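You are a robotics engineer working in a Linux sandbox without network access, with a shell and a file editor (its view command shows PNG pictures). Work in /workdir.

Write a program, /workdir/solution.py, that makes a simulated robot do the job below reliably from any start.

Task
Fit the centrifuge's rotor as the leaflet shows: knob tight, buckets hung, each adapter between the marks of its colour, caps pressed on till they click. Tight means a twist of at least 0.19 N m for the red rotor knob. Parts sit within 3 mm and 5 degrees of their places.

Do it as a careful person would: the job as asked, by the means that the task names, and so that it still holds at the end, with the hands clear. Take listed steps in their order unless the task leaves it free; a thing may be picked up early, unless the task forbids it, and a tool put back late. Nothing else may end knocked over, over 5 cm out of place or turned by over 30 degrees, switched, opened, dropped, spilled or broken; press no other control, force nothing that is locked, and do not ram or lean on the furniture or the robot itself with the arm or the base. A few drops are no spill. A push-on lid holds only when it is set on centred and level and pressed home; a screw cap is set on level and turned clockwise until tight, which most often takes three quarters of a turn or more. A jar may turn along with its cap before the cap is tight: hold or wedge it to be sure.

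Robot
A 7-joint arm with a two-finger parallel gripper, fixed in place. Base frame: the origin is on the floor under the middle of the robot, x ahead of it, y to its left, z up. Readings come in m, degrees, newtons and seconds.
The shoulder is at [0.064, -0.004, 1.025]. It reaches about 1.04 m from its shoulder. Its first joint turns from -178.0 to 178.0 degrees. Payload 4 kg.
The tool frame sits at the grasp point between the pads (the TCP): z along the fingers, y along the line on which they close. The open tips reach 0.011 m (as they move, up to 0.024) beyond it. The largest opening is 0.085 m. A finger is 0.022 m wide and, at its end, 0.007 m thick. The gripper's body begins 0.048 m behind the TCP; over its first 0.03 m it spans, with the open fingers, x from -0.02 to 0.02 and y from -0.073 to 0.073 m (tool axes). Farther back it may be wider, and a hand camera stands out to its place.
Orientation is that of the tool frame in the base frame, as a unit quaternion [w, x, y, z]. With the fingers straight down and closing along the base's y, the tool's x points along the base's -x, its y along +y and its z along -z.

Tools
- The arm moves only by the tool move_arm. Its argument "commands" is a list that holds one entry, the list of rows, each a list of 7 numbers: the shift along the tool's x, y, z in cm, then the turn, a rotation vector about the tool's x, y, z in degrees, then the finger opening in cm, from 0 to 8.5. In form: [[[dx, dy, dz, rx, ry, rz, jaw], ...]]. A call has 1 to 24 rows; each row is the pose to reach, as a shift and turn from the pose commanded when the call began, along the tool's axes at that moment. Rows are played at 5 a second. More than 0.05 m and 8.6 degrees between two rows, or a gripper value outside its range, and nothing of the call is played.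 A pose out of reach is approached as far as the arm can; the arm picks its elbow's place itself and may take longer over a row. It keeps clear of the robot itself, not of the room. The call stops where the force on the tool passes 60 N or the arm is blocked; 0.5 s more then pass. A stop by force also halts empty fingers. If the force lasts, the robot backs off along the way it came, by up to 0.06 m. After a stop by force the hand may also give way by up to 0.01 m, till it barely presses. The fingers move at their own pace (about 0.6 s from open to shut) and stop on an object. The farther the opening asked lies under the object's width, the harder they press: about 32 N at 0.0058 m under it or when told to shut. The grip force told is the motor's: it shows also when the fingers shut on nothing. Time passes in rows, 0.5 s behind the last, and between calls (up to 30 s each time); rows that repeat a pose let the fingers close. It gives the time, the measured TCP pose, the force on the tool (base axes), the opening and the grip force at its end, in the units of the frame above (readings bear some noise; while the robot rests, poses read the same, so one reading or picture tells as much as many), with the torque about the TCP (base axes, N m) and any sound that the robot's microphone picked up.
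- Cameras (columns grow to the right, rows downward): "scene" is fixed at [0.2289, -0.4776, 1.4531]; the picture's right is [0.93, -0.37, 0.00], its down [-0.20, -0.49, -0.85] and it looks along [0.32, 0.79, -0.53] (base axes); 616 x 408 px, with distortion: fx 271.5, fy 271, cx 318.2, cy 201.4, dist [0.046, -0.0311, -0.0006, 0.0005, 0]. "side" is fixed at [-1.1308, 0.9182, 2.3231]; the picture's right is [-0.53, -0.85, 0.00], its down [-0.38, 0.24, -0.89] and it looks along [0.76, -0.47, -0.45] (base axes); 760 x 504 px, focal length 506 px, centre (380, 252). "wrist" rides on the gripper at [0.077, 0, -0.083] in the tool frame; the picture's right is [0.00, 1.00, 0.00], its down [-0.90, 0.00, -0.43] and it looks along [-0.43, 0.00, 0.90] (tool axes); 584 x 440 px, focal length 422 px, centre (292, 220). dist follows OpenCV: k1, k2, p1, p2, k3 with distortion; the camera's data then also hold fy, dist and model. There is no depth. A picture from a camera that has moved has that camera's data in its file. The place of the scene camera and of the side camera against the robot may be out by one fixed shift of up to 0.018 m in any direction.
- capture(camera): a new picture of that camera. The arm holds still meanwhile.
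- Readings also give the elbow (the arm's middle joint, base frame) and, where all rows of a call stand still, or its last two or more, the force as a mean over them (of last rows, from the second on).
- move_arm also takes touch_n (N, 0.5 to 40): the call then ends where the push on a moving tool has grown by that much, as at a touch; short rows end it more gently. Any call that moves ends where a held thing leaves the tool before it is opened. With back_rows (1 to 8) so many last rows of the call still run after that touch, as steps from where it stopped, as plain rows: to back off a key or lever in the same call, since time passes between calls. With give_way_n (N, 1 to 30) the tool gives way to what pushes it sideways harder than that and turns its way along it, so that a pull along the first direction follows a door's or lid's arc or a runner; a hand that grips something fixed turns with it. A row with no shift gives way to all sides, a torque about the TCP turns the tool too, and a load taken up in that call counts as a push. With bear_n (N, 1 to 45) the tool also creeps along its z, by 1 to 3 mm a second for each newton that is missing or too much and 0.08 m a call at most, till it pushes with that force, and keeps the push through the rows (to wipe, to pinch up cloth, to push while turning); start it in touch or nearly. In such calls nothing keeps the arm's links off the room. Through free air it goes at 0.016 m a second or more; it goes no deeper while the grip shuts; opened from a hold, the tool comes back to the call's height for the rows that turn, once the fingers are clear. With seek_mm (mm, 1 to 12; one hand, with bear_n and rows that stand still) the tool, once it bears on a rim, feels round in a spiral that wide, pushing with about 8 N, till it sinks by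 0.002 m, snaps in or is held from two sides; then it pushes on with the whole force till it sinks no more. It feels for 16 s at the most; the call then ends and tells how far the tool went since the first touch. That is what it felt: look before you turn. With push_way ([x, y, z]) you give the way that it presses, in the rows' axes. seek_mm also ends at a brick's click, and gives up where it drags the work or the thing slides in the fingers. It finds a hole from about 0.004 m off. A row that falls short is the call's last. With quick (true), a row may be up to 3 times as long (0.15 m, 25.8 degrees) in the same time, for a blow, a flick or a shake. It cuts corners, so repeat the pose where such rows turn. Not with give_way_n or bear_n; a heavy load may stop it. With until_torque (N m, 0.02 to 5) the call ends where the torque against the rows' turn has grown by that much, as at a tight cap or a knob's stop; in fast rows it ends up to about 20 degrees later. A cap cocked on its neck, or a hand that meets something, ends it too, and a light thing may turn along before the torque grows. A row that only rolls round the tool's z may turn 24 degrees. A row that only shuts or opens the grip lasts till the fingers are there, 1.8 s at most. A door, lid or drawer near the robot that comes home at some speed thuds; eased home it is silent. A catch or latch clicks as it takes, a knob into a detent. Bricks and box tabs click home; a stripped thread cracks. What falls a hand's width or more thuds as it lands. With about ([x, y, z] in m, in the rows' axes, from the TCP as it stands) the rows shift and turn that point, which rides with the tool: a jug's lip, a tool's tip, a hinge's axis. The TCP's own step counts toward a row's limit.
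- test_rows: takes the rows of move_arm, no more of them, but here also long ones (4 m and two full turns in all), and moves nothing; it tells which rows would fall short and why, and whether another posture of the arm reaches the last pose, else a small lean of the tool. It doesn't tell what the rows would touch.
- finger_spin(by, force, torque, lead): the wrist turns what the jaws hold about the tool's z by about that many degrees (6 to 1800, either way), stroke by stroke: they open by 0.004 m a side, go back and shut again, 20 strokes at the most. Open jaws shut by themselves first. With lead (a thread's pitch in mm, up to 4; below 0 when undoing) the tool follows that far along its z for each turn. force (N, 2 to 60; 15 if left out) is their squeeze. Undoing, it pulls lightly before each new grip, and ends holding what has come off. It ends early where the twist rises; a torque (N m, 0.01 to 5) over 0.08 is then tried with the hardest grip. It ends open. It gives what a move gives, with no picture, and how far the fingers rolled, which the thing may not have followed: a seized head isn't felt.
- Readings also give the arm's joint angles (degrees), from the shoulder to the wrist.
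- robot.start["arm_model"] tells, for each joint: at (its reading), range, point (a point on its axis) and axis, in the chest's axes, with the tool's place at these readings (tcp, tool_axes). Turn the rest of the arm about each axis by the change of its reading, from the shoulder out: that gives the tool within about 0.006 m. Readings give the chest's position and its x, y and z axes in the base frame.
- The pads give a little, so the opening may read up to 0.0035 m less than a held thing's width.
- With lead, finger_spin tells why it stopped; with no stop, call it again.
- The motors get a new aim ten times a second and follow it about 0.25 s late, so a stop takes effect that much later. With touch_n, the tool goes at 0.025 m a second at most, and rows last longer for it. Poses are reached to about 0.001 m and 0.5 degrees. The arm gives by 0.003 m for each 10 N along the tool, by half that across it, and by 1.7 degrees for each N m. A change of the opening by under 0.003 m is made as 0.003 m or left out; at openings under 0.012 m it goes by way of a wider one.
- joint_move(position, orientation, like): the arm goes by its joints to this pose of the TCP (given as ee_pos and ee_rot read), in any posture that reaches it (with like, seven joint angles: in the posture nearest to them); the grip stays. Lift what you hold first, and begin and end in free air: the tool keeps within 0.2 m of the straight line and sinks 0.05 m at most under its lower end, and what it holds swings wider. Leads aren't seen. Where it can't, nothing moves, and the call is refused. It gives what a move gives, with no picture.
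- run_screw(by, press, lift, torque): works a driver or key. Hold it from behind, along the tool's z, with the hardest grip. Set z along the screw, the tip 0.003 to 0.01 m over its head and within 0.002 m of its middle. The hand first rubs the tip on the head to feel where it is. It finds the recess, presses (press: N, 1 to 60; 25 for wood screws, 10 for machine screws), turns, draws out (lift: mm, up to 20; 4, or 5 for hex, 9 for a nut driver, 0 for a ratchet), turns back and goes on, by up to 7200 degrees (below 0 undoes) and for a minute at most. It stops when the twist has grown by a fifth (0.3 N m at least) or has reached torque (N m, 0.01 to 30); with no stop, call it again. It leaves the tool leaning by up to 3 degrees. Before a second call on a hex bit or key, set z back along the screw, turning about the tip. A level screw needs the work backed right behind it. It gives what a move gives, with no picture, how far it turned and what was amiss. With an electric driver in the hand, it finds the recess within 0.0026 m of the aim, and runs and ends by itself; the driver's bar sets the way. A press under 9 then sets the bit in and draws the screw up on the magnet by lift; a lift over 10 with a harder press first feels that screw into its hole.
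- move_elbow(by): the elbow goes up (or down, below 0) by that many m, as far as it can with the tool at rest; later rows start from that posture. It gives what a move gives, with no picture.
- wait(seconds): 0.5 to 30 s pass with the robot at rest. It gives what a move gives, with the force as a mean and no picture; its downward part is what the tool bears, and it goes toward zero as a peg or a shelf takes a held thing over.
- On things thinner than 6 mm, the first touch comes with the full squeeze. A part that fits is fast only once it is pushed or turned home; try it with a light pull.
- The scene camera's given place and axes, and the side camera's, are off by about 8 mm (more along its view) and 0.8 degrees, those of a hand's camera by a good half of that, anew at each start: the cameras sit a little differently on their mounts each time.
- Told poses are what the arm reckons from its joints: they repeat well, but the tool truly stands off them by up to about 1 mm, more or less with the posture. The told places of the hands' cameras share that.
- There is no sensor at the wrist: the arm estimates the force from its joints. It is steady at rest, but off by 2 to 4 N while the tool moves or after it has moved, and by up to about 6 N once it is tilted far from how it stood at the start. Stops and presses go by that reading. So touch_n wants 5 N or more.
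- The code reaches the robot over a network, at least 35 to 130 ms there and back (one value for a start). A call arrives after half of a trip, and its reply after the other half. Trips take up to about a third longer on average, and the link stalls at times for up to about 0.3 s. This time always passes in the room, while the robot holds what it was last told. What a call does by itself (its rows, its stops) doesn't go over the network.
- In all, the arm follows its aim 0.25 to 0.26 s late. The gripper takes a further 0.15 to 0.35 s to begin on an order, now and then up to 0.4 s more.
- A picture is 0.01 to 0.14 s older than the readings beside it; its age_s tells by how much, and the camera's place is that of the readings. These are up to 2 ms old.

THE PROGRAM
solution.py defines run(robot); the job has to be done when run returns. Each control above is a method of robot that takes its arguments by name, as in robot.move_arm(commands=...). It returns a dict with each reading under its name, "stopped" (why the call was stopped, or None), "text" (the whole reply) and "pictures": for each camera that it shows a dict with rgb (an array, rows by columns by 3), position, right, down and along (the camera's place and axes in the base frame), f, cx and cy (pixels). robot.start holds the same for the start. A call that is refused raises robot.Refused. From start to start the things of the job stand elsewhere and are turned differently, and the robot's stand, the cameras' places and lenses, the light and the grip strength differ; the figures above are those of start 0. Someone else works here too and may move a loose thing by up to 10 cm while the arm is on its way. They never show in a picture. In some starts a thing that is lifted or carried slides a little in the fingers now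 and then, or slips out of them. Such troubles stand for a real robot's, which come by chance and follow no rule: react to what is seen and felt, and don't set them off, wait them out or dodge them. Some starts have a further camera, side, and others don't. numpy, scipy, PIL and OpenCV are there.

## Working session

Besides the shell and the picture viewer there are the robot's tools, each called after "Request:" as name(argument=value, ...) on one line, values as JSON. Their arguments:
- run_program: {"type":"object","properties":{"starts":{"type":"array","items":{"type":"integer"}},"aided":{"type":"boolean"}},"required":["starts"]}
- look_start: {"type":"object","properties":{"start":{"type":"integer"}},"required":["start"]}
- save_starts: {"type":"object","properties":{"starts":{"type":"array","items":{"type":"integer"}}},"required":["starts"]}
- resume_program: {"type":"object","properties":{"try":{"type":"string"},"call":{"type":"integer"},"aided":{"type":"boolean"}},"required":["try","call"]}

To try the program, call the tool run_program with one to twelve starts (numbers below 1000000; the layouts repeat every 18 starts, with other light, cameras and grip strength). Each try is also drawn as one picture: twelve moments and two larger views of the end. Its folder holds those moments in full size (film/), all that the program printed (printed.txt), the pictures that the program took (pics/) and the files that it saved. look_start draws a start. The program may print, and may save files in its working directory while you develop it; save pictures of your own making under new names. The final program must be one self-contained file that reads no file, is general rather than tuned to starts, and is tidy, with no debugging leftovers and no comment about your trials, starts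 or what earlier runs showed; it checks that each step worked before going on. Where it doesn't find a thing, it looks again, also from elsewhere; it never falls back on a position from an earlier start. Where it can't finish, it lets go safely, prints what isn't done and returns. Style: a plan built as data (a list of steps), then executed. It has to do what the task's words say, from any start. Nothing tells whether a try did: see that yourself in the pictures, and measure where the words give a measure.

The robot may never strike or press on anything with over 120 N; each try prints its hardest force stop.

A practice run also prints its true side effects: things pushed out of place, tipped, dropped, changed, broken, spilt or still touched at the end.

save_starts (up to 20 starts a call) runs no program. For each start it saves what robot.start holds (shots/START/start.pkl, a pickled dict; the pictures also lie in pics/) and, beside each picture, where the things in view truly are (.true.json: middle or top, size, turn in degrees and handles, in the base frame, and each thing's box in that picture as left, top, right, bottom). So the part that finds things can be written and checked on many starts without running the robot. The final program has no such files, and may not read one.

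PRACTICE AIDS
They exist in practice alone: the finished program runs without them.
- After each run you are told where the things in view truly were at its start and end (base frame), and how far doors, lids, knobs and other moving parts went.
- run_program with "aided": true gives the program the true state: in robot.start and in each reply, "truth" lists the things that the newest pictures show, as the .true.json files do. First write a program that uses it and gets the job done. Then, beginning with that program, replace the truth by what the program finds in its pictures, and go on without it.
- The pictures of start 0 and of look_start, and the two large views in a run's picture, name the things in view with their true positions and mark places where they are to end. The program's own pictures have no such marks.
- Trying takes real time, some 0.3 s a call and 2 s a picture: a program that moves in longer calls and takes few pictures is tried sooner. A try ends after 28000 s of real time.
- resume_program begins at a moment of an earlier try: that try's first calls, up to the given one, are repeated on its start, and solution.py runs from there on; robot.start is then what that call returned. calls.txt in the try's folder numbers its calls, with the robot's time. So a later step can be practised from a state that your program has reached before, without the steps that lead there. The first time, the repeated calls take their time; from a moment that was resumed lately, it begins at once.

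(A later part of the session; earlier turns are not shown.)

View /workdir/v/scene0.png

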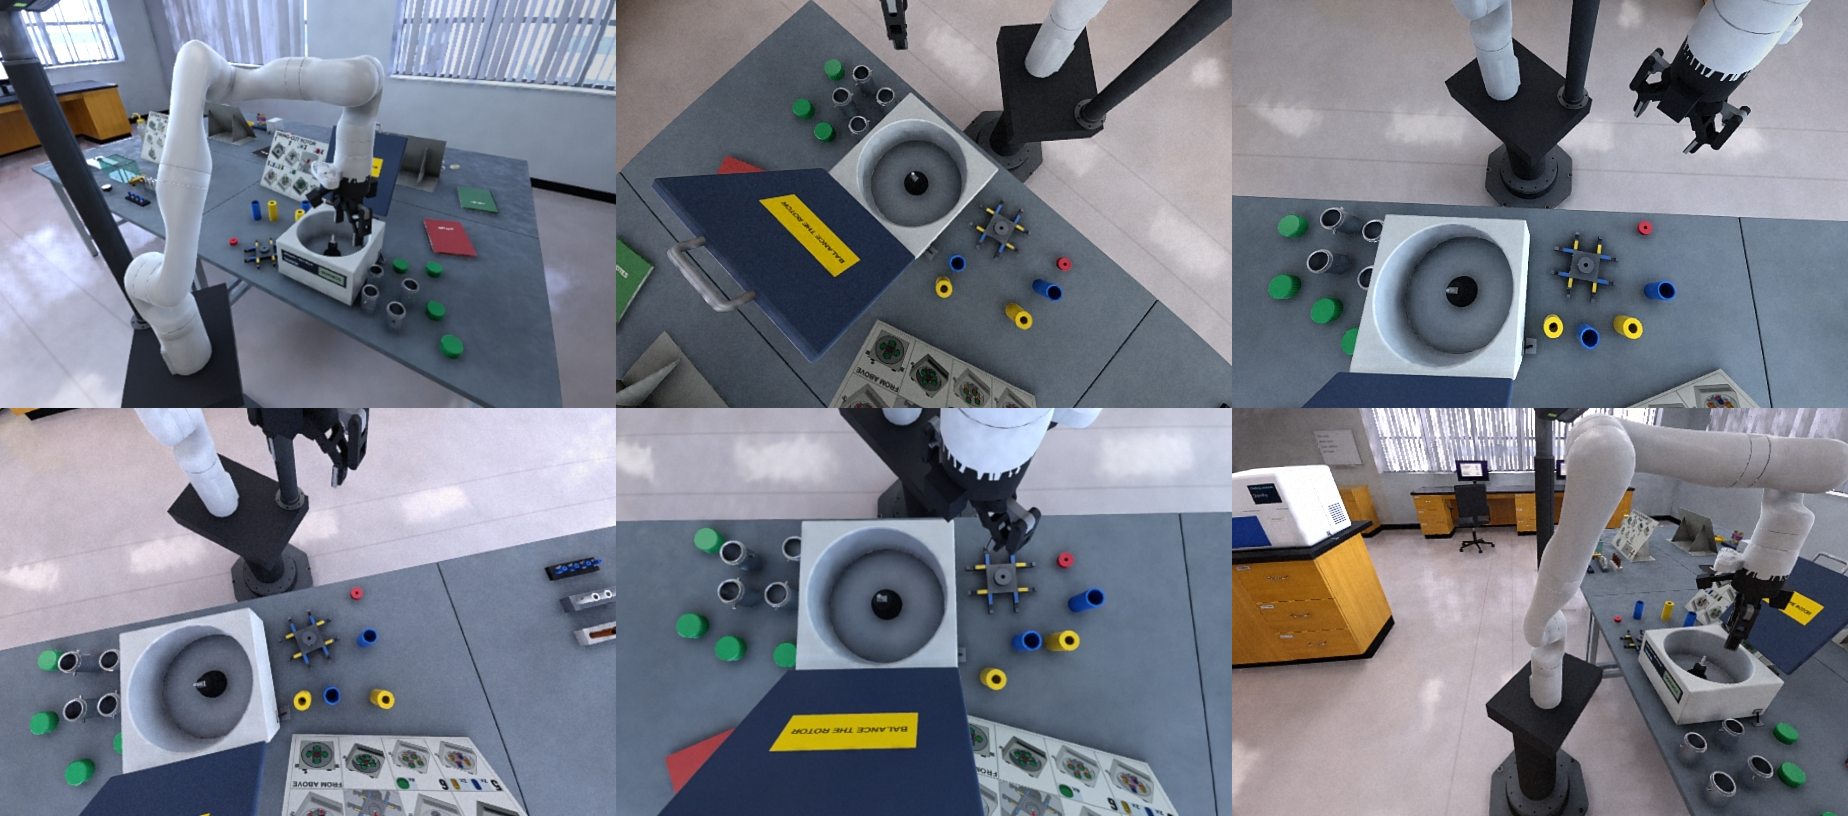

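View /workdir/v/scene1.png

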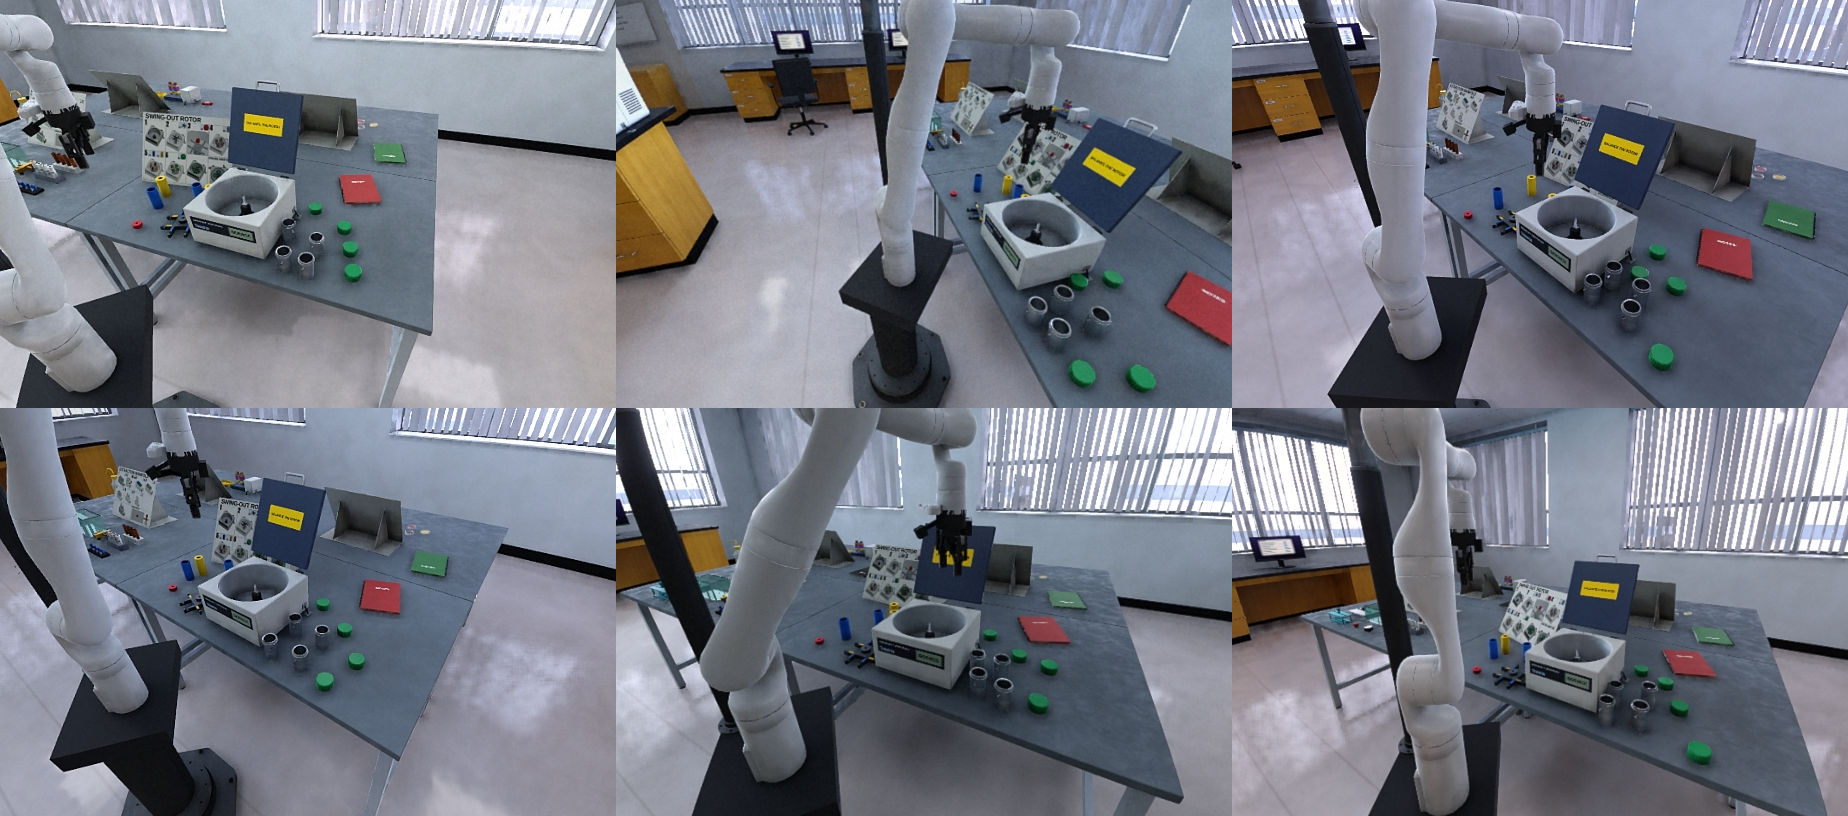

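View /workdir/v/scene2.png

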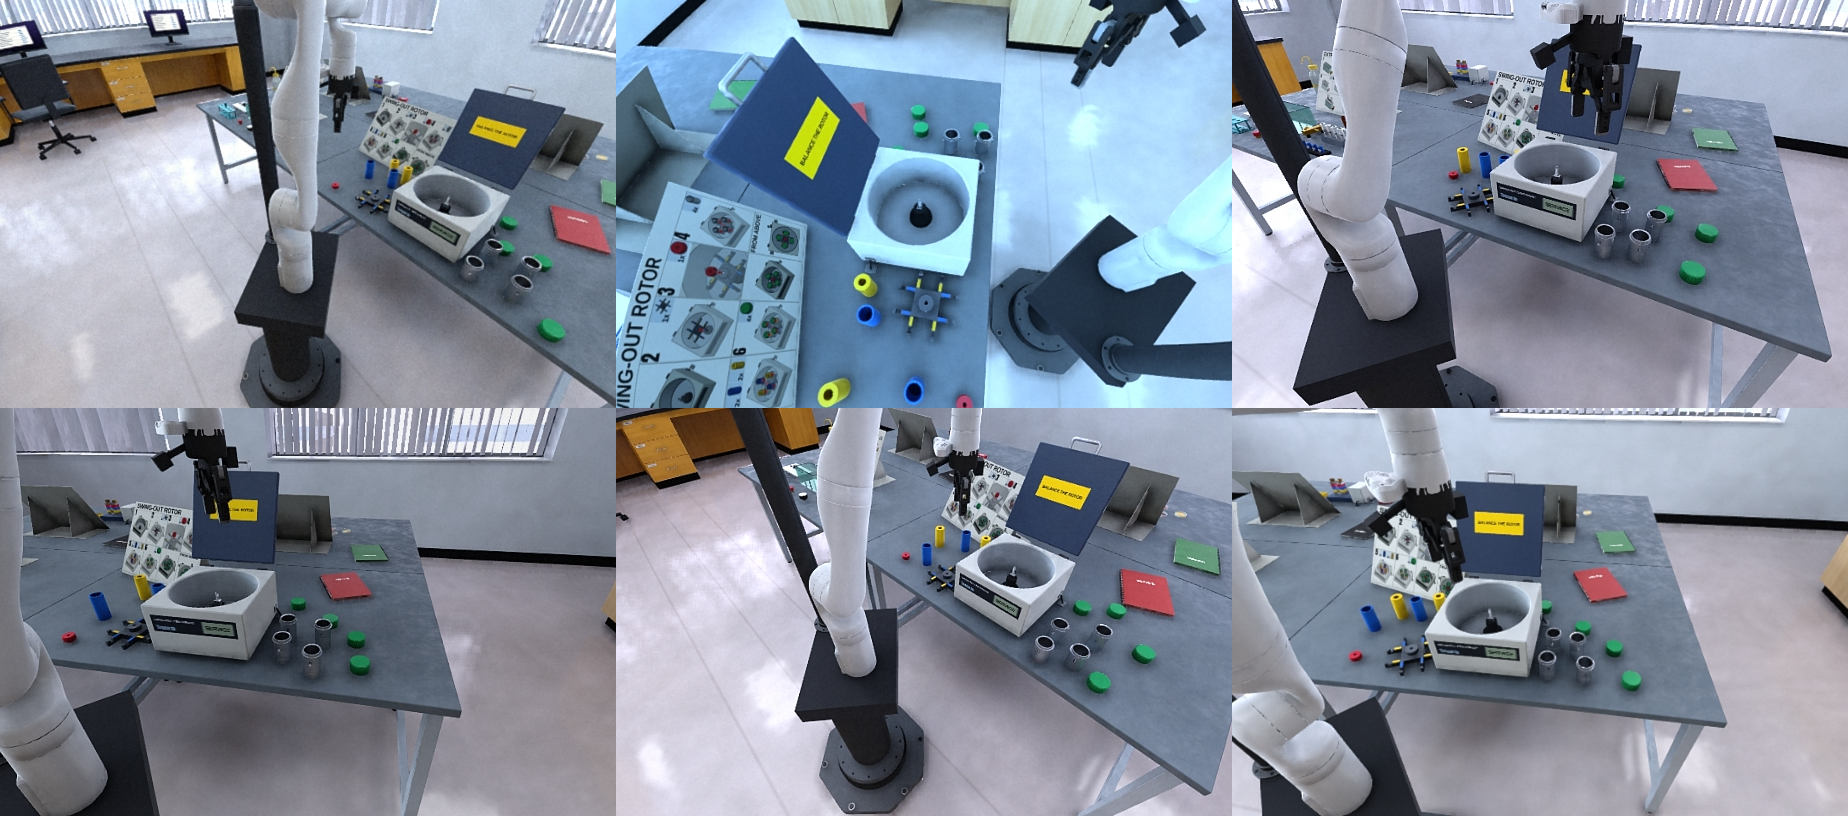

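```bash
cd /workdir && python3 -c "
import json,pickle,numpy as np,glob
for i in range(18):
    s=pickle.load(open(f'shots/{i}/start.pkl','rb'))
    T={}
    for f in glob.glob(f'shots/{i}/pics/*.true.json'):
        for t in json.load(open(f))['things']: T[(t['name'],tuple(t['centre']))]=t
    lid=[t for t in T.values() if 'lid' in t['name']]
    print(i,s['ee_pos'],len(T),[(t['pivot'],t['axis'],t['now']) for t in lid], set((t['name'][:8],tuple(t['size']),t['foot_top_z'][0]) for t in T.values() if 'size' in t and t['name'] in('rotor','rotor bucket')), set(t['name'] for t in T.values())-{'rotor','rotor bucket','blue tube adapter','yellow tube adapter','green bucket cap','red rotor knob','swing-out centrifuge lid'})
"
```

```text
0 [0.4571, -0.0486, 1.0695] 15 [([0.632, 0.248, 0.909], [-0.62, 0.79, 0.0], 115.0)] {('rotor', (0.15, 0.15, 0.03), 0.74), ('rotor bu', (0.05, 0.062, 0.076), 0.74)} set()
1 [0.4353, 0.1477, 1.0835] 15 [([0.544, 0.436, 0.909], [-0.68, 0.73, 0.0], 115.0)] {('rotor', (0.15, 0.15, 0.03), 0.74), ('rotor bu', (0.05, 0.062, 0.076), 0.74)} set()
2 [0.0915, 0.4511, 1.0542] 14 [] {('rotor', (0.15, 0.15, 0.03), 0.74), ('rotor bu', (0.05, 0.062, 0.076), 0.74)} set()
3 [0.134, 0.3515, 1.1342] 14 [] {('rotor', (0.15, 0.15, 0.03), 0.74), ('rotor bu', (0.05, 0.062, 0.076), 0.74)} set()
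4 [0.2456, 0.3893, 1.0752] 15 [([0.48, 0.447, 0.909], [-0.76, 0.65, 0.0], 115.0)] {('rotor', (0.15, 0.15, 0.03), 0.74), ('rotor bu', (0.05, 0.062, 0.076), 0.74)} set()
5 [0.456, 0.1118, 1.0978] 14 [([0.549, 0.397, 0.909], [-0.65, 0.76, 0.0], 115.0)] {('rotor', (0.15, 0.15, 0.03), 0.74), ('rotor bu', (0.05, 0.062, 0.076), 0.74)} set()
6 [0.1074, 0.4541, 1.0553] 14 [] {('rotor', (0.15, 0.15, 0.03), 0.74), ('rotor bu', (0.05, 0.062, 0.076), 0.74)} set()
7 [0.3549, 0.2922, 1.1017] 15 [([0.544, 0.359, 0.909], [-0.64, 0.77, 0.0], 115.0)] {('rotor', (0.15, 0.15, 0.03), 0.74), ('rotor bu', (0.05, 0.062, 0.076), 0.74)} set()
8 [0.3266, 0.3238, 1.0715] 15 [([0.526, 0.454, 0.909], [-0.71, 0.7, 0.0], 115.0)] {('rotor', (0.15, 0.15, 0.03), 0.74), ('rotor bu', (0.05, 0.062, 0.076), 0.74)} set()
9 [0.3253, 0.2835, 1.1505] 15 [([0.559, 0.361, 0.909], [-0.62, 0.78, 0.0], 115.0)] {('rotor', (0.15, 0.15, 0.03), 0.74), ('rotor bu', (0.05, 0.062, 0.076), 0.74)} set()
10 [0.5221, 0.1482, 1.0853] 15 [([0.598, 0.333, 0.909], [-0.67, 0.74, 0.0], 115.0)] {('rotor', (0.15, 0.15, 0.03), 0.74), ('rotor bu', (0.05, 0.062, 0.076), 0.74)} set()
11 [0.0834, 0.3666, 1.1454] 13 [] {('rotor', (0.15, 0.15, 0.03), 0.74), ('rotor bu', (0.05, 0.062, 0.076), 0.74)} set()
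12 [0.1317, 0.3528, 1.1029] 14 [] {('rotor', (0.15, 0.15, 0.03), 0.74), ('rotor bu', (0.05, 0.062, 0.076), 0.74)} set()
13 [0.377, -0.0023, 1.1419] 14 [] {('rotor', (0.15, 0.15, 0.03), 0.74), ('rotor bu', (0.05, 0.062, 0.076), 0.74)} set()
14 [0.4578, -0.0454, 1.1085] 15 [([0.603, 0.313, 0.909], [-0.7, 0.71, 0.0], 115.0)] {('rotor', (0.15, 0.15, 0.03), 0.74), ('rotor bu', (0.05, 0.062, 0.076), 0.74)} set()
15 [0.421, 0.1849, 1.1232] 15 [([0.52, 0.443, 0.909], [-0.73, 0.68, 0.0], 115.0)] {('rotor', (0.15, 0.15, 0.03), 0.74), ('rotor bu', (0.05, 0.062, 0.076), 0.74)} set()
16 [0.3743, 0.3051, 1.0595] 15 [([0.658, 0.327, 0.909], [-0.65, 0.76, 0.0], 115.0)] {('rotor', (0.15, 0.15, 0.03), 0.74), ('rotor bu', (0.05, 0.062, 0.076), 0.74)} set()
17 [0.3742, 0.0388, 1.1549] 15 [([0.611, 0.308, 0.909], [-0.72, 0.69, 0.0], 115.0)] {('rotor', (0.15, 0.15, 0.03), 0.74), ('rotor bu', (0.05, 0.062, 0.076), 0.74)} set()
```

```bash
cd /workdir && mkdir -p dev && cat > dev/base.py <<'EOF'
import pickle
import numpy as np
import cv2
from scipy.spatial.transform import Rotation as Rot

CAM_P = np.array([0.077, 0, -0.083])
CAM_A = np.array([-0.4313, 0, 0.9022])

def qR(q):
    return Rot.from_quat([q[1], q[2], q[3], q[0]]).as_matrix()

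def down(yaw, pitch=0.0):
    """Fingers down, camera looking towards yaw; pitch>0 raises the look."""
    R0 = np.diag([-1.0, 1.0, -1.0])
    return Rot.from_euler('z', yaw, degrees=True).as_matrix() @ Rot.from_euler('y', -pitch, degrees=True).as_matrix() @ R0

class Arm:
    def __init__(s, robot):
        s.r = robot; s.last = robot.start; s.sync(); s.jaw = min(8.5, robot.start['grip_width']*100); s.n = 0
        if robot.start['gripper_force'] > 5: s.jaw = 0
    def sync(s):
        s.p = np.array(s.last['ee_pos']); s.R = qR(s.last['ee_rot'])
    @property
    def pos(s): return np.array(s.last['ee_pos'])
    @property
    def rot(s): return qR(s.last['ee_rot'])
    def show(s, tag=''):
        r = s.last
        print(tag, 't', r['t'], 'pos', r['ee_pos'], 'err', np.round((s.pos-s.p)*1000, 1), np.round(np.degrees(Rot.from_matrix(s.rot@s.R.T).as_rotvec()), 2), 'F', r['force'], 'M', r['moment'], 'w', r['grip_width'], r['gripper_force'], 'stop', r['stopped'], r.get('sound', ''))
    def rows(s, poses, **kw):
        rows = []
        for p, R, j in poses:
            rows.append([float(x) for x in list(s.R.T@(p-s.p)*100)+list(np.degrees(Rot.from_matrix(s.R.T@R).as_rotvec()))+[j]])
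        s.last = s.r.move_arm(commands=[rows], **kw)
        s.p, s.R, s.jaw = poses[-1]
        if s.last['stopped'] or 'bear_n' in kw:
            s.show('STOP'); s.sync()
        return s.last
    def go(s, p=None, R=None, jaw=None, step=0.04, ang=8.0, hold=0, **kw):
        p = s.p.copy() if p is None else np.array(p, float); R = s.R.copy() if R is None else R; jaw = s.jaw if jaw is None else jaw
        rv = Rot.from_matrix(s.R.T@R).as_rotvec()
        n = max(1, int(np.ceil(max(np.linalg.norm(p-s.p)/step, np.degrees(np.linalg.norm(rv))/ang))))
        P = [(s.p+(p-s.p)*k/n, s.R@Rot.from_rotvec(rv*k/n).as_matrix(), jaw) for k in range(1, n+1)]
        P += [P[-1]]*hold
        for i in range(0, len(P), 24):
            if s.rows(P[i:i+24], **kw)['stopped']: break
        return s.last
    def view(s, target, dist, yaw, pitch=0):
        R = down(yaw, pitch)
        return np.array(target)-R@(CAM_P+CAM_A*dist), R
    def snap(s, name, cam='wrist'):
        r = s.r.capture(camera=cam)
        d = dict(r['pictures'][cam]); d['ee_pos'] = s.last['ee_pos']; d['ee_rot'] = s.last['ee_rot']; d['truth'] = r.get('truth'); d['w'] = s.last['grip_width']; d['q'] = s.last['joint angles']
        pickle.dump(d, open(f'{s.n:03d}_{name}.pkl', 'wb')); s.n += 1
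        return r
EOF
cat > dev/e1.py <<'EOF'
def run(robot):
    a = Arm(robot)
    r = a.go([0.35, 0.05, 1.12], down(38)); print(r['text']); print(list(r), list(r['pictures'])); a.show()
    r = a.snap('over'); print(r['text'], list(r))
    a.go([0.3, 0.35, 1.08], down(45)); a.show(); a.snap('left')
    a.go([0.38, 0.48, 1.02], down(45, 35)); a.show(); a.snap('leaf')
    a.go([0.3, 0.35, 1.05], down(45)); a.show()
    for nm, t, d, y, pt in [('rotor', [0.313, 0.303, 0.76], 0.25, 38, -25), ('rotor', [0.313, 0.303, 0.76], 0.2, 60, 0), ('rotor', [0.313, 0.303, 0.76], 0.2, 50, 25),
                            ('knob', [0.212, 0.402, 0.75], 0.18, 50, 25), ('knob', [0.212, 0.402, 0.75], 0.18, 50, -20)]:
        a.go(*a.view(t, d, y, pt)); a.show(nm); a.snap(nm)
    a.go([0.25, 0.42, 1.0], down(50))
    for nm, t, d, y, pt in [('adap', [0.365, 0.525, 0.82], 0.2, 50, 0), ('adap', [0.365, 0.525, 0.82], 0.2, 50, -25)]:
        a.go(*a.view(t, d, y, pt)); a.show(nm); a.snap(nm)
    a.go([0.35, 0.35, 1.05], down(45)); a.go([0.45, 0.12, 1.05], down(38))
    for nm, t, d, y, pt in [('spin', [0.52, 0.16, 0.85], 0.28, 38, 0), ('spin', [0.52, 0.16, 0.85], 0.2, 38, -20), ('spin', [0.52, 0.16, 0.85], 0.19, 38, 0), ('spin', [0.52, 0.16, 0.85], 0.2, -40, 0), ('spin', [0.52, 0.16, 0.85], 0.2, 110, 0)]:
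        a.go(*a.view(t, d, y, pt)); a.show(nm); a.snap(nm)
    a.go([0.45, 0.12, 1.05], down(38)); a.go([0.55, -0.1, 1.05], down(38))
    for nm, t, d, y, pt in [('buck', [0.584, -0.119, 0.80], 0.2, 43, 0), ('buck', [0.584, -0.119, 0.79], 0.2, 43, 35), ('buck', [0.584, -0.119, 0.80], 0.2, 43, -25), ('cap', [0.684, -0.23, 0.76], 0.25, 43, 0)]:
        a.go(*a.view(t, d, y, pt)); a.show(nm); a.snap(nm)
EOF
cat dev/base.py dev/e1.py > solution.py
```

```text
(no output)
```

Request:
run_program(starts=[0], aided=true)

```text
start 0: the program ran to its end; ended at 59 s after 44 calls; force stops 0; side effects: none; picture: runs/002_start0/film.png
truly, at the start (base frame, m): rotor middle [0.313, 0.303, 0.755], turned 81.0 degrees; rotor bucket middle [0.55, -0.043, 0.778], turned -59.0 degrees; yellow tube adapter middle [0.486, 0.4, 0.783], turned 22.0 degrees; rotor bucket middle [0.584, -0.119, 0.778], turned -47.0 degrees; blue tube adapter middle [0.531, 0.463, 0.783], turned -49.0 degrees; rotor bucket middle [0.609, 0.023, 0.778], turned -42.0 degrees; yellow tube adapter middle [0.397, 0.509, 0.783], turned -61.0 degrees; rotor bucket middle [0.672, -0.065, 0.778], turned -42.0 degrees; blue tube adapter middle [0.331, 0.541, 0.783], turned -64.0 degrees; red rotor knob middle [0.212, 0.402, 0.75], turned -38.0 degrees; green bucket cap middle [0.736, 0.054, 0.753], turned -47.0 degrees; green bucket cap middle [0.832, 0.0, 0.753], turned 119.0 degrees; green bucket cap middle [0.684, -0.23, 0.753], turned 175.0 degrees; green bucket cap middle [0.72, -0.131, 0.753], turned -109.0 degrees; swing-out centrifuge lid middle [0.672, 0.279, 1.038], turned to 115.0 degrees (shut 0.0, open 115.0)
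truly, at the end (base frame, m): rotor middle [0.313, 0.303, 0.755], turned 81.0 degrees; rotor bucket middle [0.55, -0.043, 0.778], turned -59.0 degrees; yellow tube adapter middle [0.486, 0.4, 0.783], turned 22.0 degrees; rotor bucket middle [0.584, -0.119, 0.778], turned -47.0 degrees; blue tube adapter middle [0.531, 0.463, 0.783], turned -49.0 degrees; yellow tube adapter middle [0.397, 0.509, 0.783], turned -61.0 degrees; rotor bucket middle [0.672, -0.065, 0.778], turned -42.0 degrees; blue tube adapter middle [0.331, 0.541, 0.783], turned -64.0 degrees; red rotor knob middle [0.212, 0.402, 0.75], turned -38.0 degrees; green bucket cap middle [0.736, 0.054, 0.753], turned -47.0 degrees; green bucket cap middle [0.832, 0.0, 0.753], turned 119.0 degrees; green bucket cap middle [0.684, -0.23, 0.753], turned 175.0 degrees; green bucket cap middle [0.72, -0.131, 0.753], turned -109.0 degrees
truly, parts that move: swing-out centrifuge lid turns from 0 (shut) to 115 (open) degrees: 115 at the start, 115 to 115 on the way, 115 at the end
, 0.35, 1.0505] err [0.5 0.  0.5] [0.11 0.04 0.03] F [-1.5, 0.8, 1.0] M [-0.05, -0.15, -0.1] w 0.0853 0.0 stop None 
rotor t 10.4 pos [0.3384, 0.323, 0.9027] err [-0.1  0.1  0.5] [0.03 0.17 0.1 ] F [-1.5, 0.0, -0.1] M [-0.02, -0.21, -0.09] w 0.0853 0.1 stop None 
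rotor t 12.9 pos [0.3084, 0.2954, 0.8577] err [0.  0.4 0.3] [-0.1  -0.06 -0.25] F [0.4, -0.7, -0.2] M [0.27, 0.0, -0.08] w 0.0853 0.0 stop None 
rotor t 14.4 pos [0.2835, 0.2669, 0.8455] err [2.4 1.9 1.1] [-2.05  1.29  1.02] F [-0.4, 0.4, -0.4] M [0.14, 0.04, 0.0] w 0.0853 0.0 stop None 
knob t 19.9 pos [0.1914, 0.3761, 0.8216] err [ 1.3  0.2 -0.1] [-2.11  1.14  0.99] F [0.3, -2.2, 0.2] M [0.4, 0.01, 0.08] w 0.0853 0.1 stop None 
knob t 22.8 pos [0.229, 0.4237, 0.8221] err [-0.1  1.4 -2.7] [-2.03  1.26  0.99] F [-0.7, -2.4, 0.9] M [0.31, -0.17, -0.26] w 0.0853 0.1 stop None 
adap t 26.2 pos [0.3593, 0.524, 0.9079] err [ 0.3  6.1 -9.5] [-2.11  1.54  0.93] F [0.1, 0.6, -0.2] M [-0.1, -0.09, -0.1] w 0.0853 0.0 stop None 
adap t 28.0 pos [0.3739, 0.5424, 0.9043] err [-12.2  -7.7  -7.9] [ 6.61 -5.74  0.64] F [-0.6, -0.2, 0.8] M [-0.03, -0.17, -0.14] w 0.0853 0.1 stop None 
spin t 33.7 pos [0.4716, 0.1167, 0.9733] err [-13.9 -16.4 -46.3] [ 6.4  -5.56  0.76] F [-2.1, -1.0, 0.2] M [0.2, -0.4, 0.09] w 0.0853 0.0 stop None 
spin t 35.7 pos [0.5319, 0.1676, 0.91] err [ -7.5  -7.6 -34.7] [ 6.57 -5.53  1.05] F [-0.8, -1.9, 0.9] M [0.34, -0.17, -0.15] w 0.0853 0.1 stop None 
spin t 37.8 pos [0.5098, 0.1507, 0.8985] err [ -6.3  -6.3 -39.9] [ 6.33 -5.34  1.12] F [0.9, -0.1, -0.7] M [0.17, 0.11, -0.1] w 0.0853 0.1 stop None 
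spin t 40.4 pos [0.5051, 0.158, 0.9089] err [ -7.8  -8.  -38.5] [ 6.38 -5.62  0.88] F [1.8, -2.3, -0.2] M [0.55, 0.2, 0.04] w 0.0853 0.1 stop None 
spin t 44.9 pos [0.5155, 0.1431, 0.9075] err [ -7.7  -8.2 -39.9] [ 6.58 -5.59  0.99] F [-0.8, 0.0, 0.5] M [0.08, -0.14, 0.0] w 0.0853 0.1 stop None 
buck t 52.4 pos [0.5801, -0.1253, 0.8338] err [  2.9   0.  -63.6] [ 6.66 -5.64  0.81] F [-2.0, -0.6, -0.4] M [0.17, -0.37, -0.09] w 0.0853 0.0 stop None 
buck t 54.1 pos [0.5449, -0.1578, 0.7933] err [  7.3   4.5 -71.2] [ 6.67 -5.51  0.96] F [1.0, -0.4, -1.7] M [0.41, -0.17, 0.27] w 0.0853 0.1 stop None 
buck t 57.1 pos [0.6106, -0.0965, 0.8331] err [  2.6   0.1 -59.1] [ 6.62 -5.61  1.06] F [-0.2, -0.5, 2.0] M [0.08, -0.14, -0.04] w 0.0853 0.1 stop None 
cap t 58.9 pos [0.6667, -0.2509, 0.8319] err [  5.2   0.1 -70.6] [ 6.45 -5.72  1.07] F [0.2, 1.6, 1.4] M [-0.22, 0.01, -0.05] w 0.0853 0.2 stop None
```

```bash
cd /workdir/runs/002_start0 && ls . pics film && head -c 3500 printed.txt; cut -c1-400 calls.txt | head -50
```

```text
.:
000_over.pkl
001_left.pkl
002_leaf.pkl
003_rotor.pkl
004_rotor.pkl
005_rotor.pkl
006_knob.pkl
007_knob.pkl
008_adap.pkl
009_adap.pkl
010_spin.pkl
011_spin.pkl
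012_spin.pkl
013_spin.pkl
014_spin.pkl
015_buck.pkl
016_buck.pkl
017_buck.pkl
018_cap.pkl
calls.txt
film
film.png
pics
printed.txt
solution.py

film:
00_0s.png
01_7s.png
02_13s.png
03_20s.png
04_26s.png
05_33s.png
06_33s.png
07_38s.png
08_45s.png
09_50s.png
10_57s.png
11_59s.png

pics:
000_scene.json
000_scene.png
000_side.json
000_side.png
000_wrist.json
000_wrist.png
002_wrist.json
002_wrist.png
004_wrist.json
004_wrist.png
007_wrist.json
007_wrist.png
010_wrist.json
010_wrist.png
013_wrist.json
013_wrist.png
015_wrist.json
015_wrist.png
018_wrist.json
018_wrist.png
020_wrist.json
020_wrist.png
024_wrist.json
024_wrist.png
026_wrist.json
026_wrist.png
031_wrist.json
031_wrist.png
033_wrist.json
033_wrist.png
036_wrist.json
036_wrist.png
038_wrist.json
038_wrist.png
041_wrist.json
041_wrist.png
046_wrist.json
046_wrist.png
048_wrist.json
048_wrist.png
051_wrist.json
051_wrist.png
053_wrist.json
053_wrist.png
t: 1.6
ee_pos: [0.3496, 0.0498, 1.1201]
ee_rot: [0.002, -0.327, 0.945, 0.001]
force: [1.0, 0.3, 0.3]
moment: [-0.01, 0.12, -0.07]
grip_width: 0.0853
gripper_force: 0.0
joint angles: [94.1, 24.0, 118.8, 97.2, -21.2, 94.4, -116.7]
elbow: [0.0622, 0.177, 1.407]
joints allow a turn about the tool's z of: [90.0, -40.0]
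chest position: [0.0001, -0.0, 1.0248]
chest axes: [[1.0, 0.0, 0.0], [0.0, 1.0, 0.0], [0.0, 0.0, 1.0]]
['stopped', 'text', 't', 'ee_pos', 'ee_rot', 'force', 'moment', 'grip_width', 'gripper_force', 'joint angles', 'elbow', "joints allow a turn about the tool's z of", 'chest position', 'chest axes', 'truth', 'pictures'] []
 t 1.6 pos [0.3496, 0.0498, 1.1201] err [-0.4 -0.2  0.1] [ 0.18 -0.18  0.17] F [1.0, 0.3, 0.3] M [-0.01, 0.12, -0.07] w 0.0853 0.0 stop None 
taken ['stopped', 'text', 'taken', 'truth', 'pictures']
 t 4.6 pos [0.3005, 0.3498, 1.0809] err [ 0.5 -0.2  0.9] [ 0.04 -0.11 -0.23] F [0.9, 0.0, 0.2] M [0.06, 0.2, -0.07] w 0.0853 0.1 stop None 
 t 6.7 pos [0.3805, 0.4794, 1.0203] err [ 0.5 -0.6  0.3] [-0.24  0.27 -0.03] F [0.7, -2.1, -0.8] M [0.54, 0.02, 0.13] w 0.0853 0.0 stop None 
 t 8.3 pos [0.3005, 0.35, 1.0505] err [0.5 0.  0.5] [0.11 0.04 0.03] F [-1.5, 0.8, 1.0] M [-0.05, -0.15, -0.1] w 0.0853 0.0 stop None 
rotor t 10.4 pos [0.3384, 0.323, 0.9027] err [-0.1  0.1  0.5] [0.03 0.17 0.1 ] F [-1.5, 0.0, -0.1] M [-0.02, -0.21, -0.09] w 0.0853 0.1 stop None 
rotor t 12.9 pos [0.3084, 0.2954, 0.8577] err [0.  0.4 0.3] [-0.1  -0.06 -0.25] F [0.4, -0.7, -0.2] M [0.27, 0.0, -0.08] w 0.0853 0.0 stop None 
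rotor t 14.4 pos [0.2835, 0.2669, 0.8455] err [2.4 1.9 1.1] [-2.05  1.29  1.02] F [-0.4, 0.4, -0.4] M [0.14, 0.04, 0.0] w 0.0853 0.0 stop None 
knob t 19.9 pos [0.1914, 0.3761, 0.8216] err [ 1.3  0.2 -0.1] [-2.11  1.14  0.99] F [0.3, -2.2, 0.2] M [0.4, 0.01, 0.08] w 0.0853 0.1 stop None 
knob t 22.8 pos [0.229, 0.4237, 0.8221] err [-0.1  1.4 -2.7] [-2.03  1.26  0.99] F [-0.7, -2.4, 0.9] M [0.31, -0.17, -0.26] w 0.0853 0.1 stop None 
adap t 26.2 pos [0.3593, 0.524, 0.9079] err [ 0.3  6.1 -9.5] [-2.11  1.54  0.93] F [0.1, 0.6, -0.2] M [-0.1, -0.09, -0.1] w 0.0853 0.0 stop None 
adap t 28.0 pos [0.3739, 0.5424, 0.9043] err [-12.2  -7.7  -7.9] [ 6.61 -5.74  0.64] F [-0.6, -0.2, 0.8] M [-0.03, -0.17, -0.14] w 0.0853 0.1 stop None 
spin t 33.7 pos [0.4716, 0.1167, 0.9733] err [-13.9 -16.4 -46.3] [ 6.4  -5.56  0.76] F [-2.1, -1.0, 0.2] M [0.2, -0.4, 0.09] w 0.0853 0.0 stop None 
spin t 35.7 pos [0.5319, 0.1676, 0.91] err [ -7.5  -7.6 -34.7] [ 6.57 -5.53  1.05] F [-0.8, -1.9, 0.9] M [0.34, -0.17, -0.15] w 0.0853 0.1 stop None 
spin t 37.8 pos [0.5098, 0.1507, 0.8985] err [ -6.3  -6.3 -39.9] [ 6.33 -5.34  1.12] F [0.9, -0.1, -0.7] M [0.17, 0.11, -0.1] w 0.0853 0.1 stop None 
spin t 40.4 pos [0.5051, 0.158, 0.9089] err [ -7.8  -8.  -38.5] [ 6.38 -5.62  0.88] F [1.8, -2.3, -0.2] M [0.55, 0.2, 0.04] w 0.0853 0.1 stop None 
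spin t 44.9 pos [0.5155, 0.1431, 0.9075] err [ -7.7  -8.2 -39.9] [ 6.58 -5.59  0.99] F [-0.8, 0.0, 0.5] M [0.08, -0.14, 0.0] w 0.0853 0.1 stop None 
buck t 52.4 pos [0.5801, -0.1253, 0.8338] err [  2.9   0.  -63.6] [ 6.66 -5.64  0.81] F [-2.0, -0.6, -0.4] M [0.17, -0.37, -0.09] w 0.0853 0.0 stop None 
buck t 54.1 pos [0.5449, -0.1578, 0.7933] err [  7.3   4.5 -71.2] [ 6.67 -5.51  0.96] F [1.0, -0.4, -1.7] M [0.41, -0.17, 0.27] w 0.0853 0.1 stop None 
buck t 57.1 pos [0.6106, -0.0965, 0.8331] err [  2.6   0.1 -59.1] [ 6.62 -5.61  1.06] F [-0.2, -0.5, 2.0] M [0.08, -0.14, -0.04] w 0.0853 0.1 stop None 
cap t 58.9 p1 1.6 s move_arm
2 1.7 s capture
3 4.6 s move_arm
4 4.7 s capture
5 6.7 s move_arm
6 6.7 s capture
7 8.3 s move_arm
8 10.4 s move_arm
9 10.5 s capture
10 12.9 s move_arm
11 12.9 s capture
12 14.4 s move_arm
13 14.5 s capture
14 19.9 s move_arm
15 19.9 s capture
16 22.8 s move_arm
17 22.9 s capture
18 24.6 s move_arm
19 26.2 s move_arm
20 26.3 s capture
21 28.0 s move_arm
22 28.1 s capture
23 30.8 s move_arm
24 32.7 s move_arm
25 33.7 s move_arm
26 33.8 s capture
27 35.7 s move_arm
28 35.8 s capture
29 37.8 s move_arm
30 37.9 s capture
31 40.4 s move_arm
32 40.5 s capture
33 44.9 s move_arm
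34 45.0 s capture
35 47.5 s move_arm
36 50.3 s move_arm
37 52.4 s move_arm
38 52.5 s capture
39 54.1 s move_arm
40 54.2 s capture
41 57.1 s move_arm
42 57.2 s capture
43 58.9 s move_arm
44 59.0 s capture
```

View /workdir/runs/002_start0/film.png

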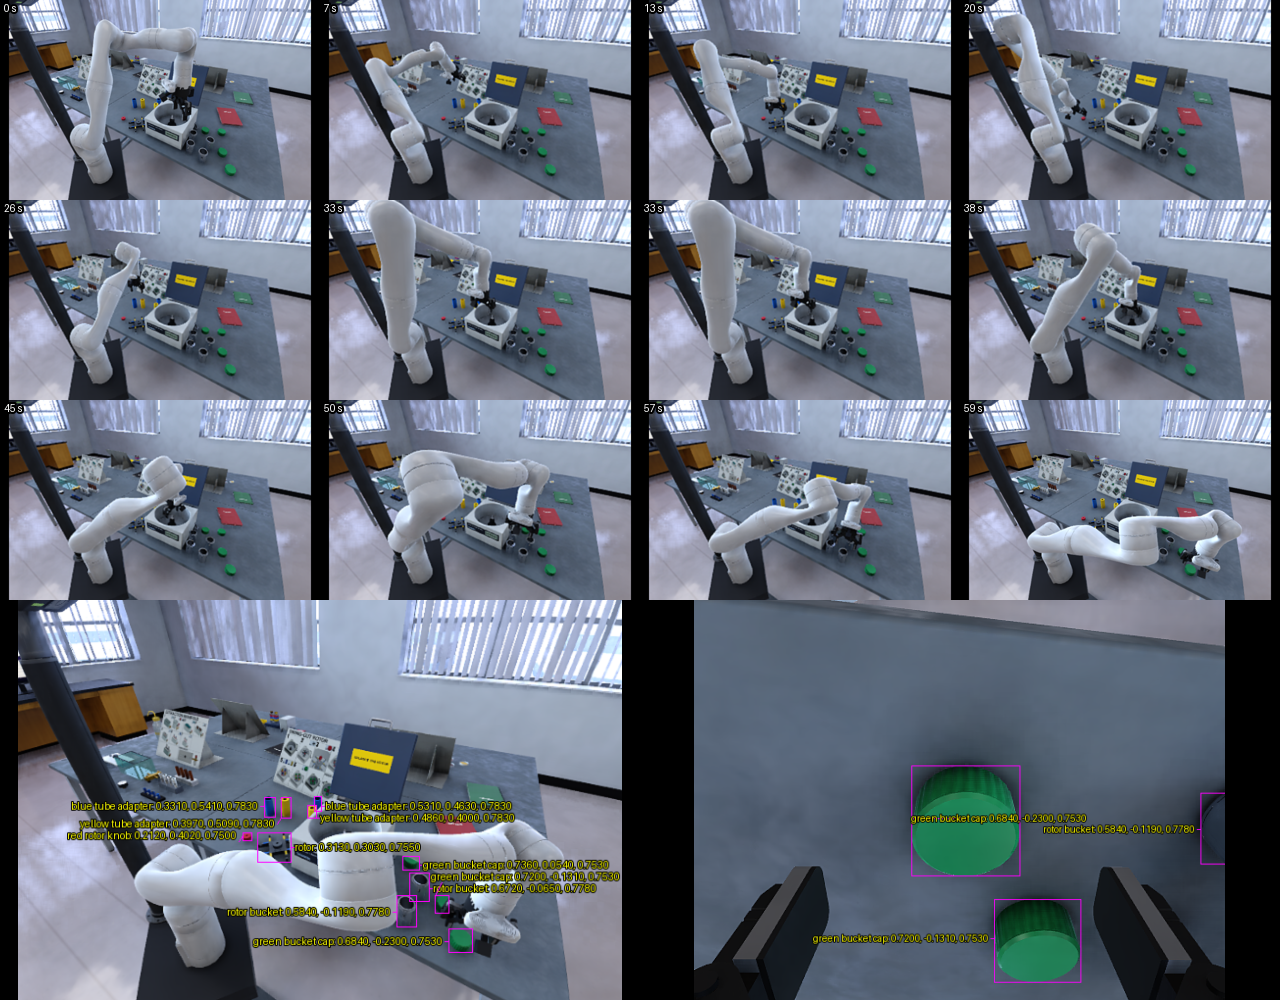

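```bash
cd /workdir && cat > dev/util.py <<'EOF'
import pickle,glob,numpy as np,cv2
from PIL import Image
def L(f): return pickle.load(open(f,'rb'))
def sheet(ims,out,cols=3,scale=1.0,labels=None):
    ims=[cv2.resize(np.ascontiguousarray(i),None,fx=scale,fy=scale,interpolation=cv2.INTER_CUBIC if scale>=1 else cv2.INTER_AREA) for i in ims]
    h=max(i.shape[0] for i in ims); w=max(i.shape[1] for i in ims)
    rows=(len(ims)+cols-1)//cols
    W=np.zeros((rows*h,cols*w,3),np.uint8)
    for k,i in enumerate(ims):
        if i.ndim==2: i=np.dstack([i]*3)
        i=i.copy()
        if labels: cv2.putText(i,str(labels[k]),(4,14),0,0.5,(255,255,0),1)
        W[(k//cols)*h:(k//cols)*h+i.shape[0],(k%cols)*w:(k%cols)*w+i.shape[1]]=i
    Image.fromarray(W).save(out)
def gam(i,g=0.6): return (255*(i/255.)**g).astype(np.uint8)
EOF
cd dev && python3 -c "
from util import *
fs=sorted(glob.glob('../runs/002_start0/*.pkl'))
D=[L(f) for f in fs]
for f,d in zip(fs,D): print(f[-13:],d['q'],d['age_s'])
sheet([D[2]['rgb'][::-1,::-1]],'../v/a.png',1,2.5)
sheet([gam(D[i]['rgb'],.7) for i in (3,4,5,6)],'../v/b.png',2,1.5)
sheet([gam(D[i]['rgb'],.7) for i in (10,11,13,14)],'../v/c.png',2,1.5)
"
```

```text
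/000_over.pkl [94.1, 24.0, 118.8, 97.2, -21.2, 94.4, -116.7] 0.038
/001_left.pkl [103.8, 46.3, 105.2, 83.5, -46.4, 105.3, -143.2] 0.031
/002_leaf.pkl [108.6, 65.0, 113.5, 102.2, -84.8, 81.4, -133.4] 0.035
003_rotor.pkl [80.6, 62.0, 77.9, 79.0, -46.6, 106.0, -146.6] 0.03
004_rotor.pkl [99.1, 50.6, 82.4, 115.5, -55.3, 68.5, -113.3] 0.047
005_rotor.pkl [106.0, 39.2, 83.9, 145.0, -89.4, 45.5, -83.6] 0.039
/006_knob.pkl [97.0, 26.9, 23.4, 134.9, -146.4, 0.2, -60.2] 0.029
/007_knob.pkl [54.6, 51.4, -19.5, 77.2, -171.5, -75.0, -22.7] 0.055
/008_adap.pkl [46.0, 52.9, -35.3, 56.7, -152.9, -80.0, -24.5] 0.051
/009_adap.pkl [57.9, 74.9, -31.6, 4.7, -151.9, -117.2, -10.7] 0.049
/010_spin.pkl [-22.3, 22.3, -46.8, 101.6, -165.4, -56.0, 10.0] 0.039
/011_spin.pkl [2.6, 46.3, -36.5, 72.4, -154.5, -81.5, 0.0] 0.057
/012_spin.pkl [-14.2, 34.8, -45.2, 100.4, -152.7, -48.9, -2.0] 0.051
/013_spin.pkl [-10.0, 31.4, -39.2, 100.4, -158.9, -48.2, -75.9] 0.051
/014_spin.pkl [-27.6, 50.1, -75.6, 98.8, -127.5, -64.8, 50.4] 0.025
/015_buck.pkl [-49.2, 56.5, -59.6, 88.1, -133.1, -58.6, 25.0] 0.03
/016_buck.pkl [-81.2, 77.8, -72.0, 103.6, -131.2, -33.8, 46.4] 0.041
/017_buck.pkl [-22.6, 62.1, -47.0, 62.6, -131.4, -87.0, 22.5] 0.024
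0/018_cap.pkl [-45.2, 67.5, -56.9, 54.0, -135.0, -74.1, 47.2] 0.042
```

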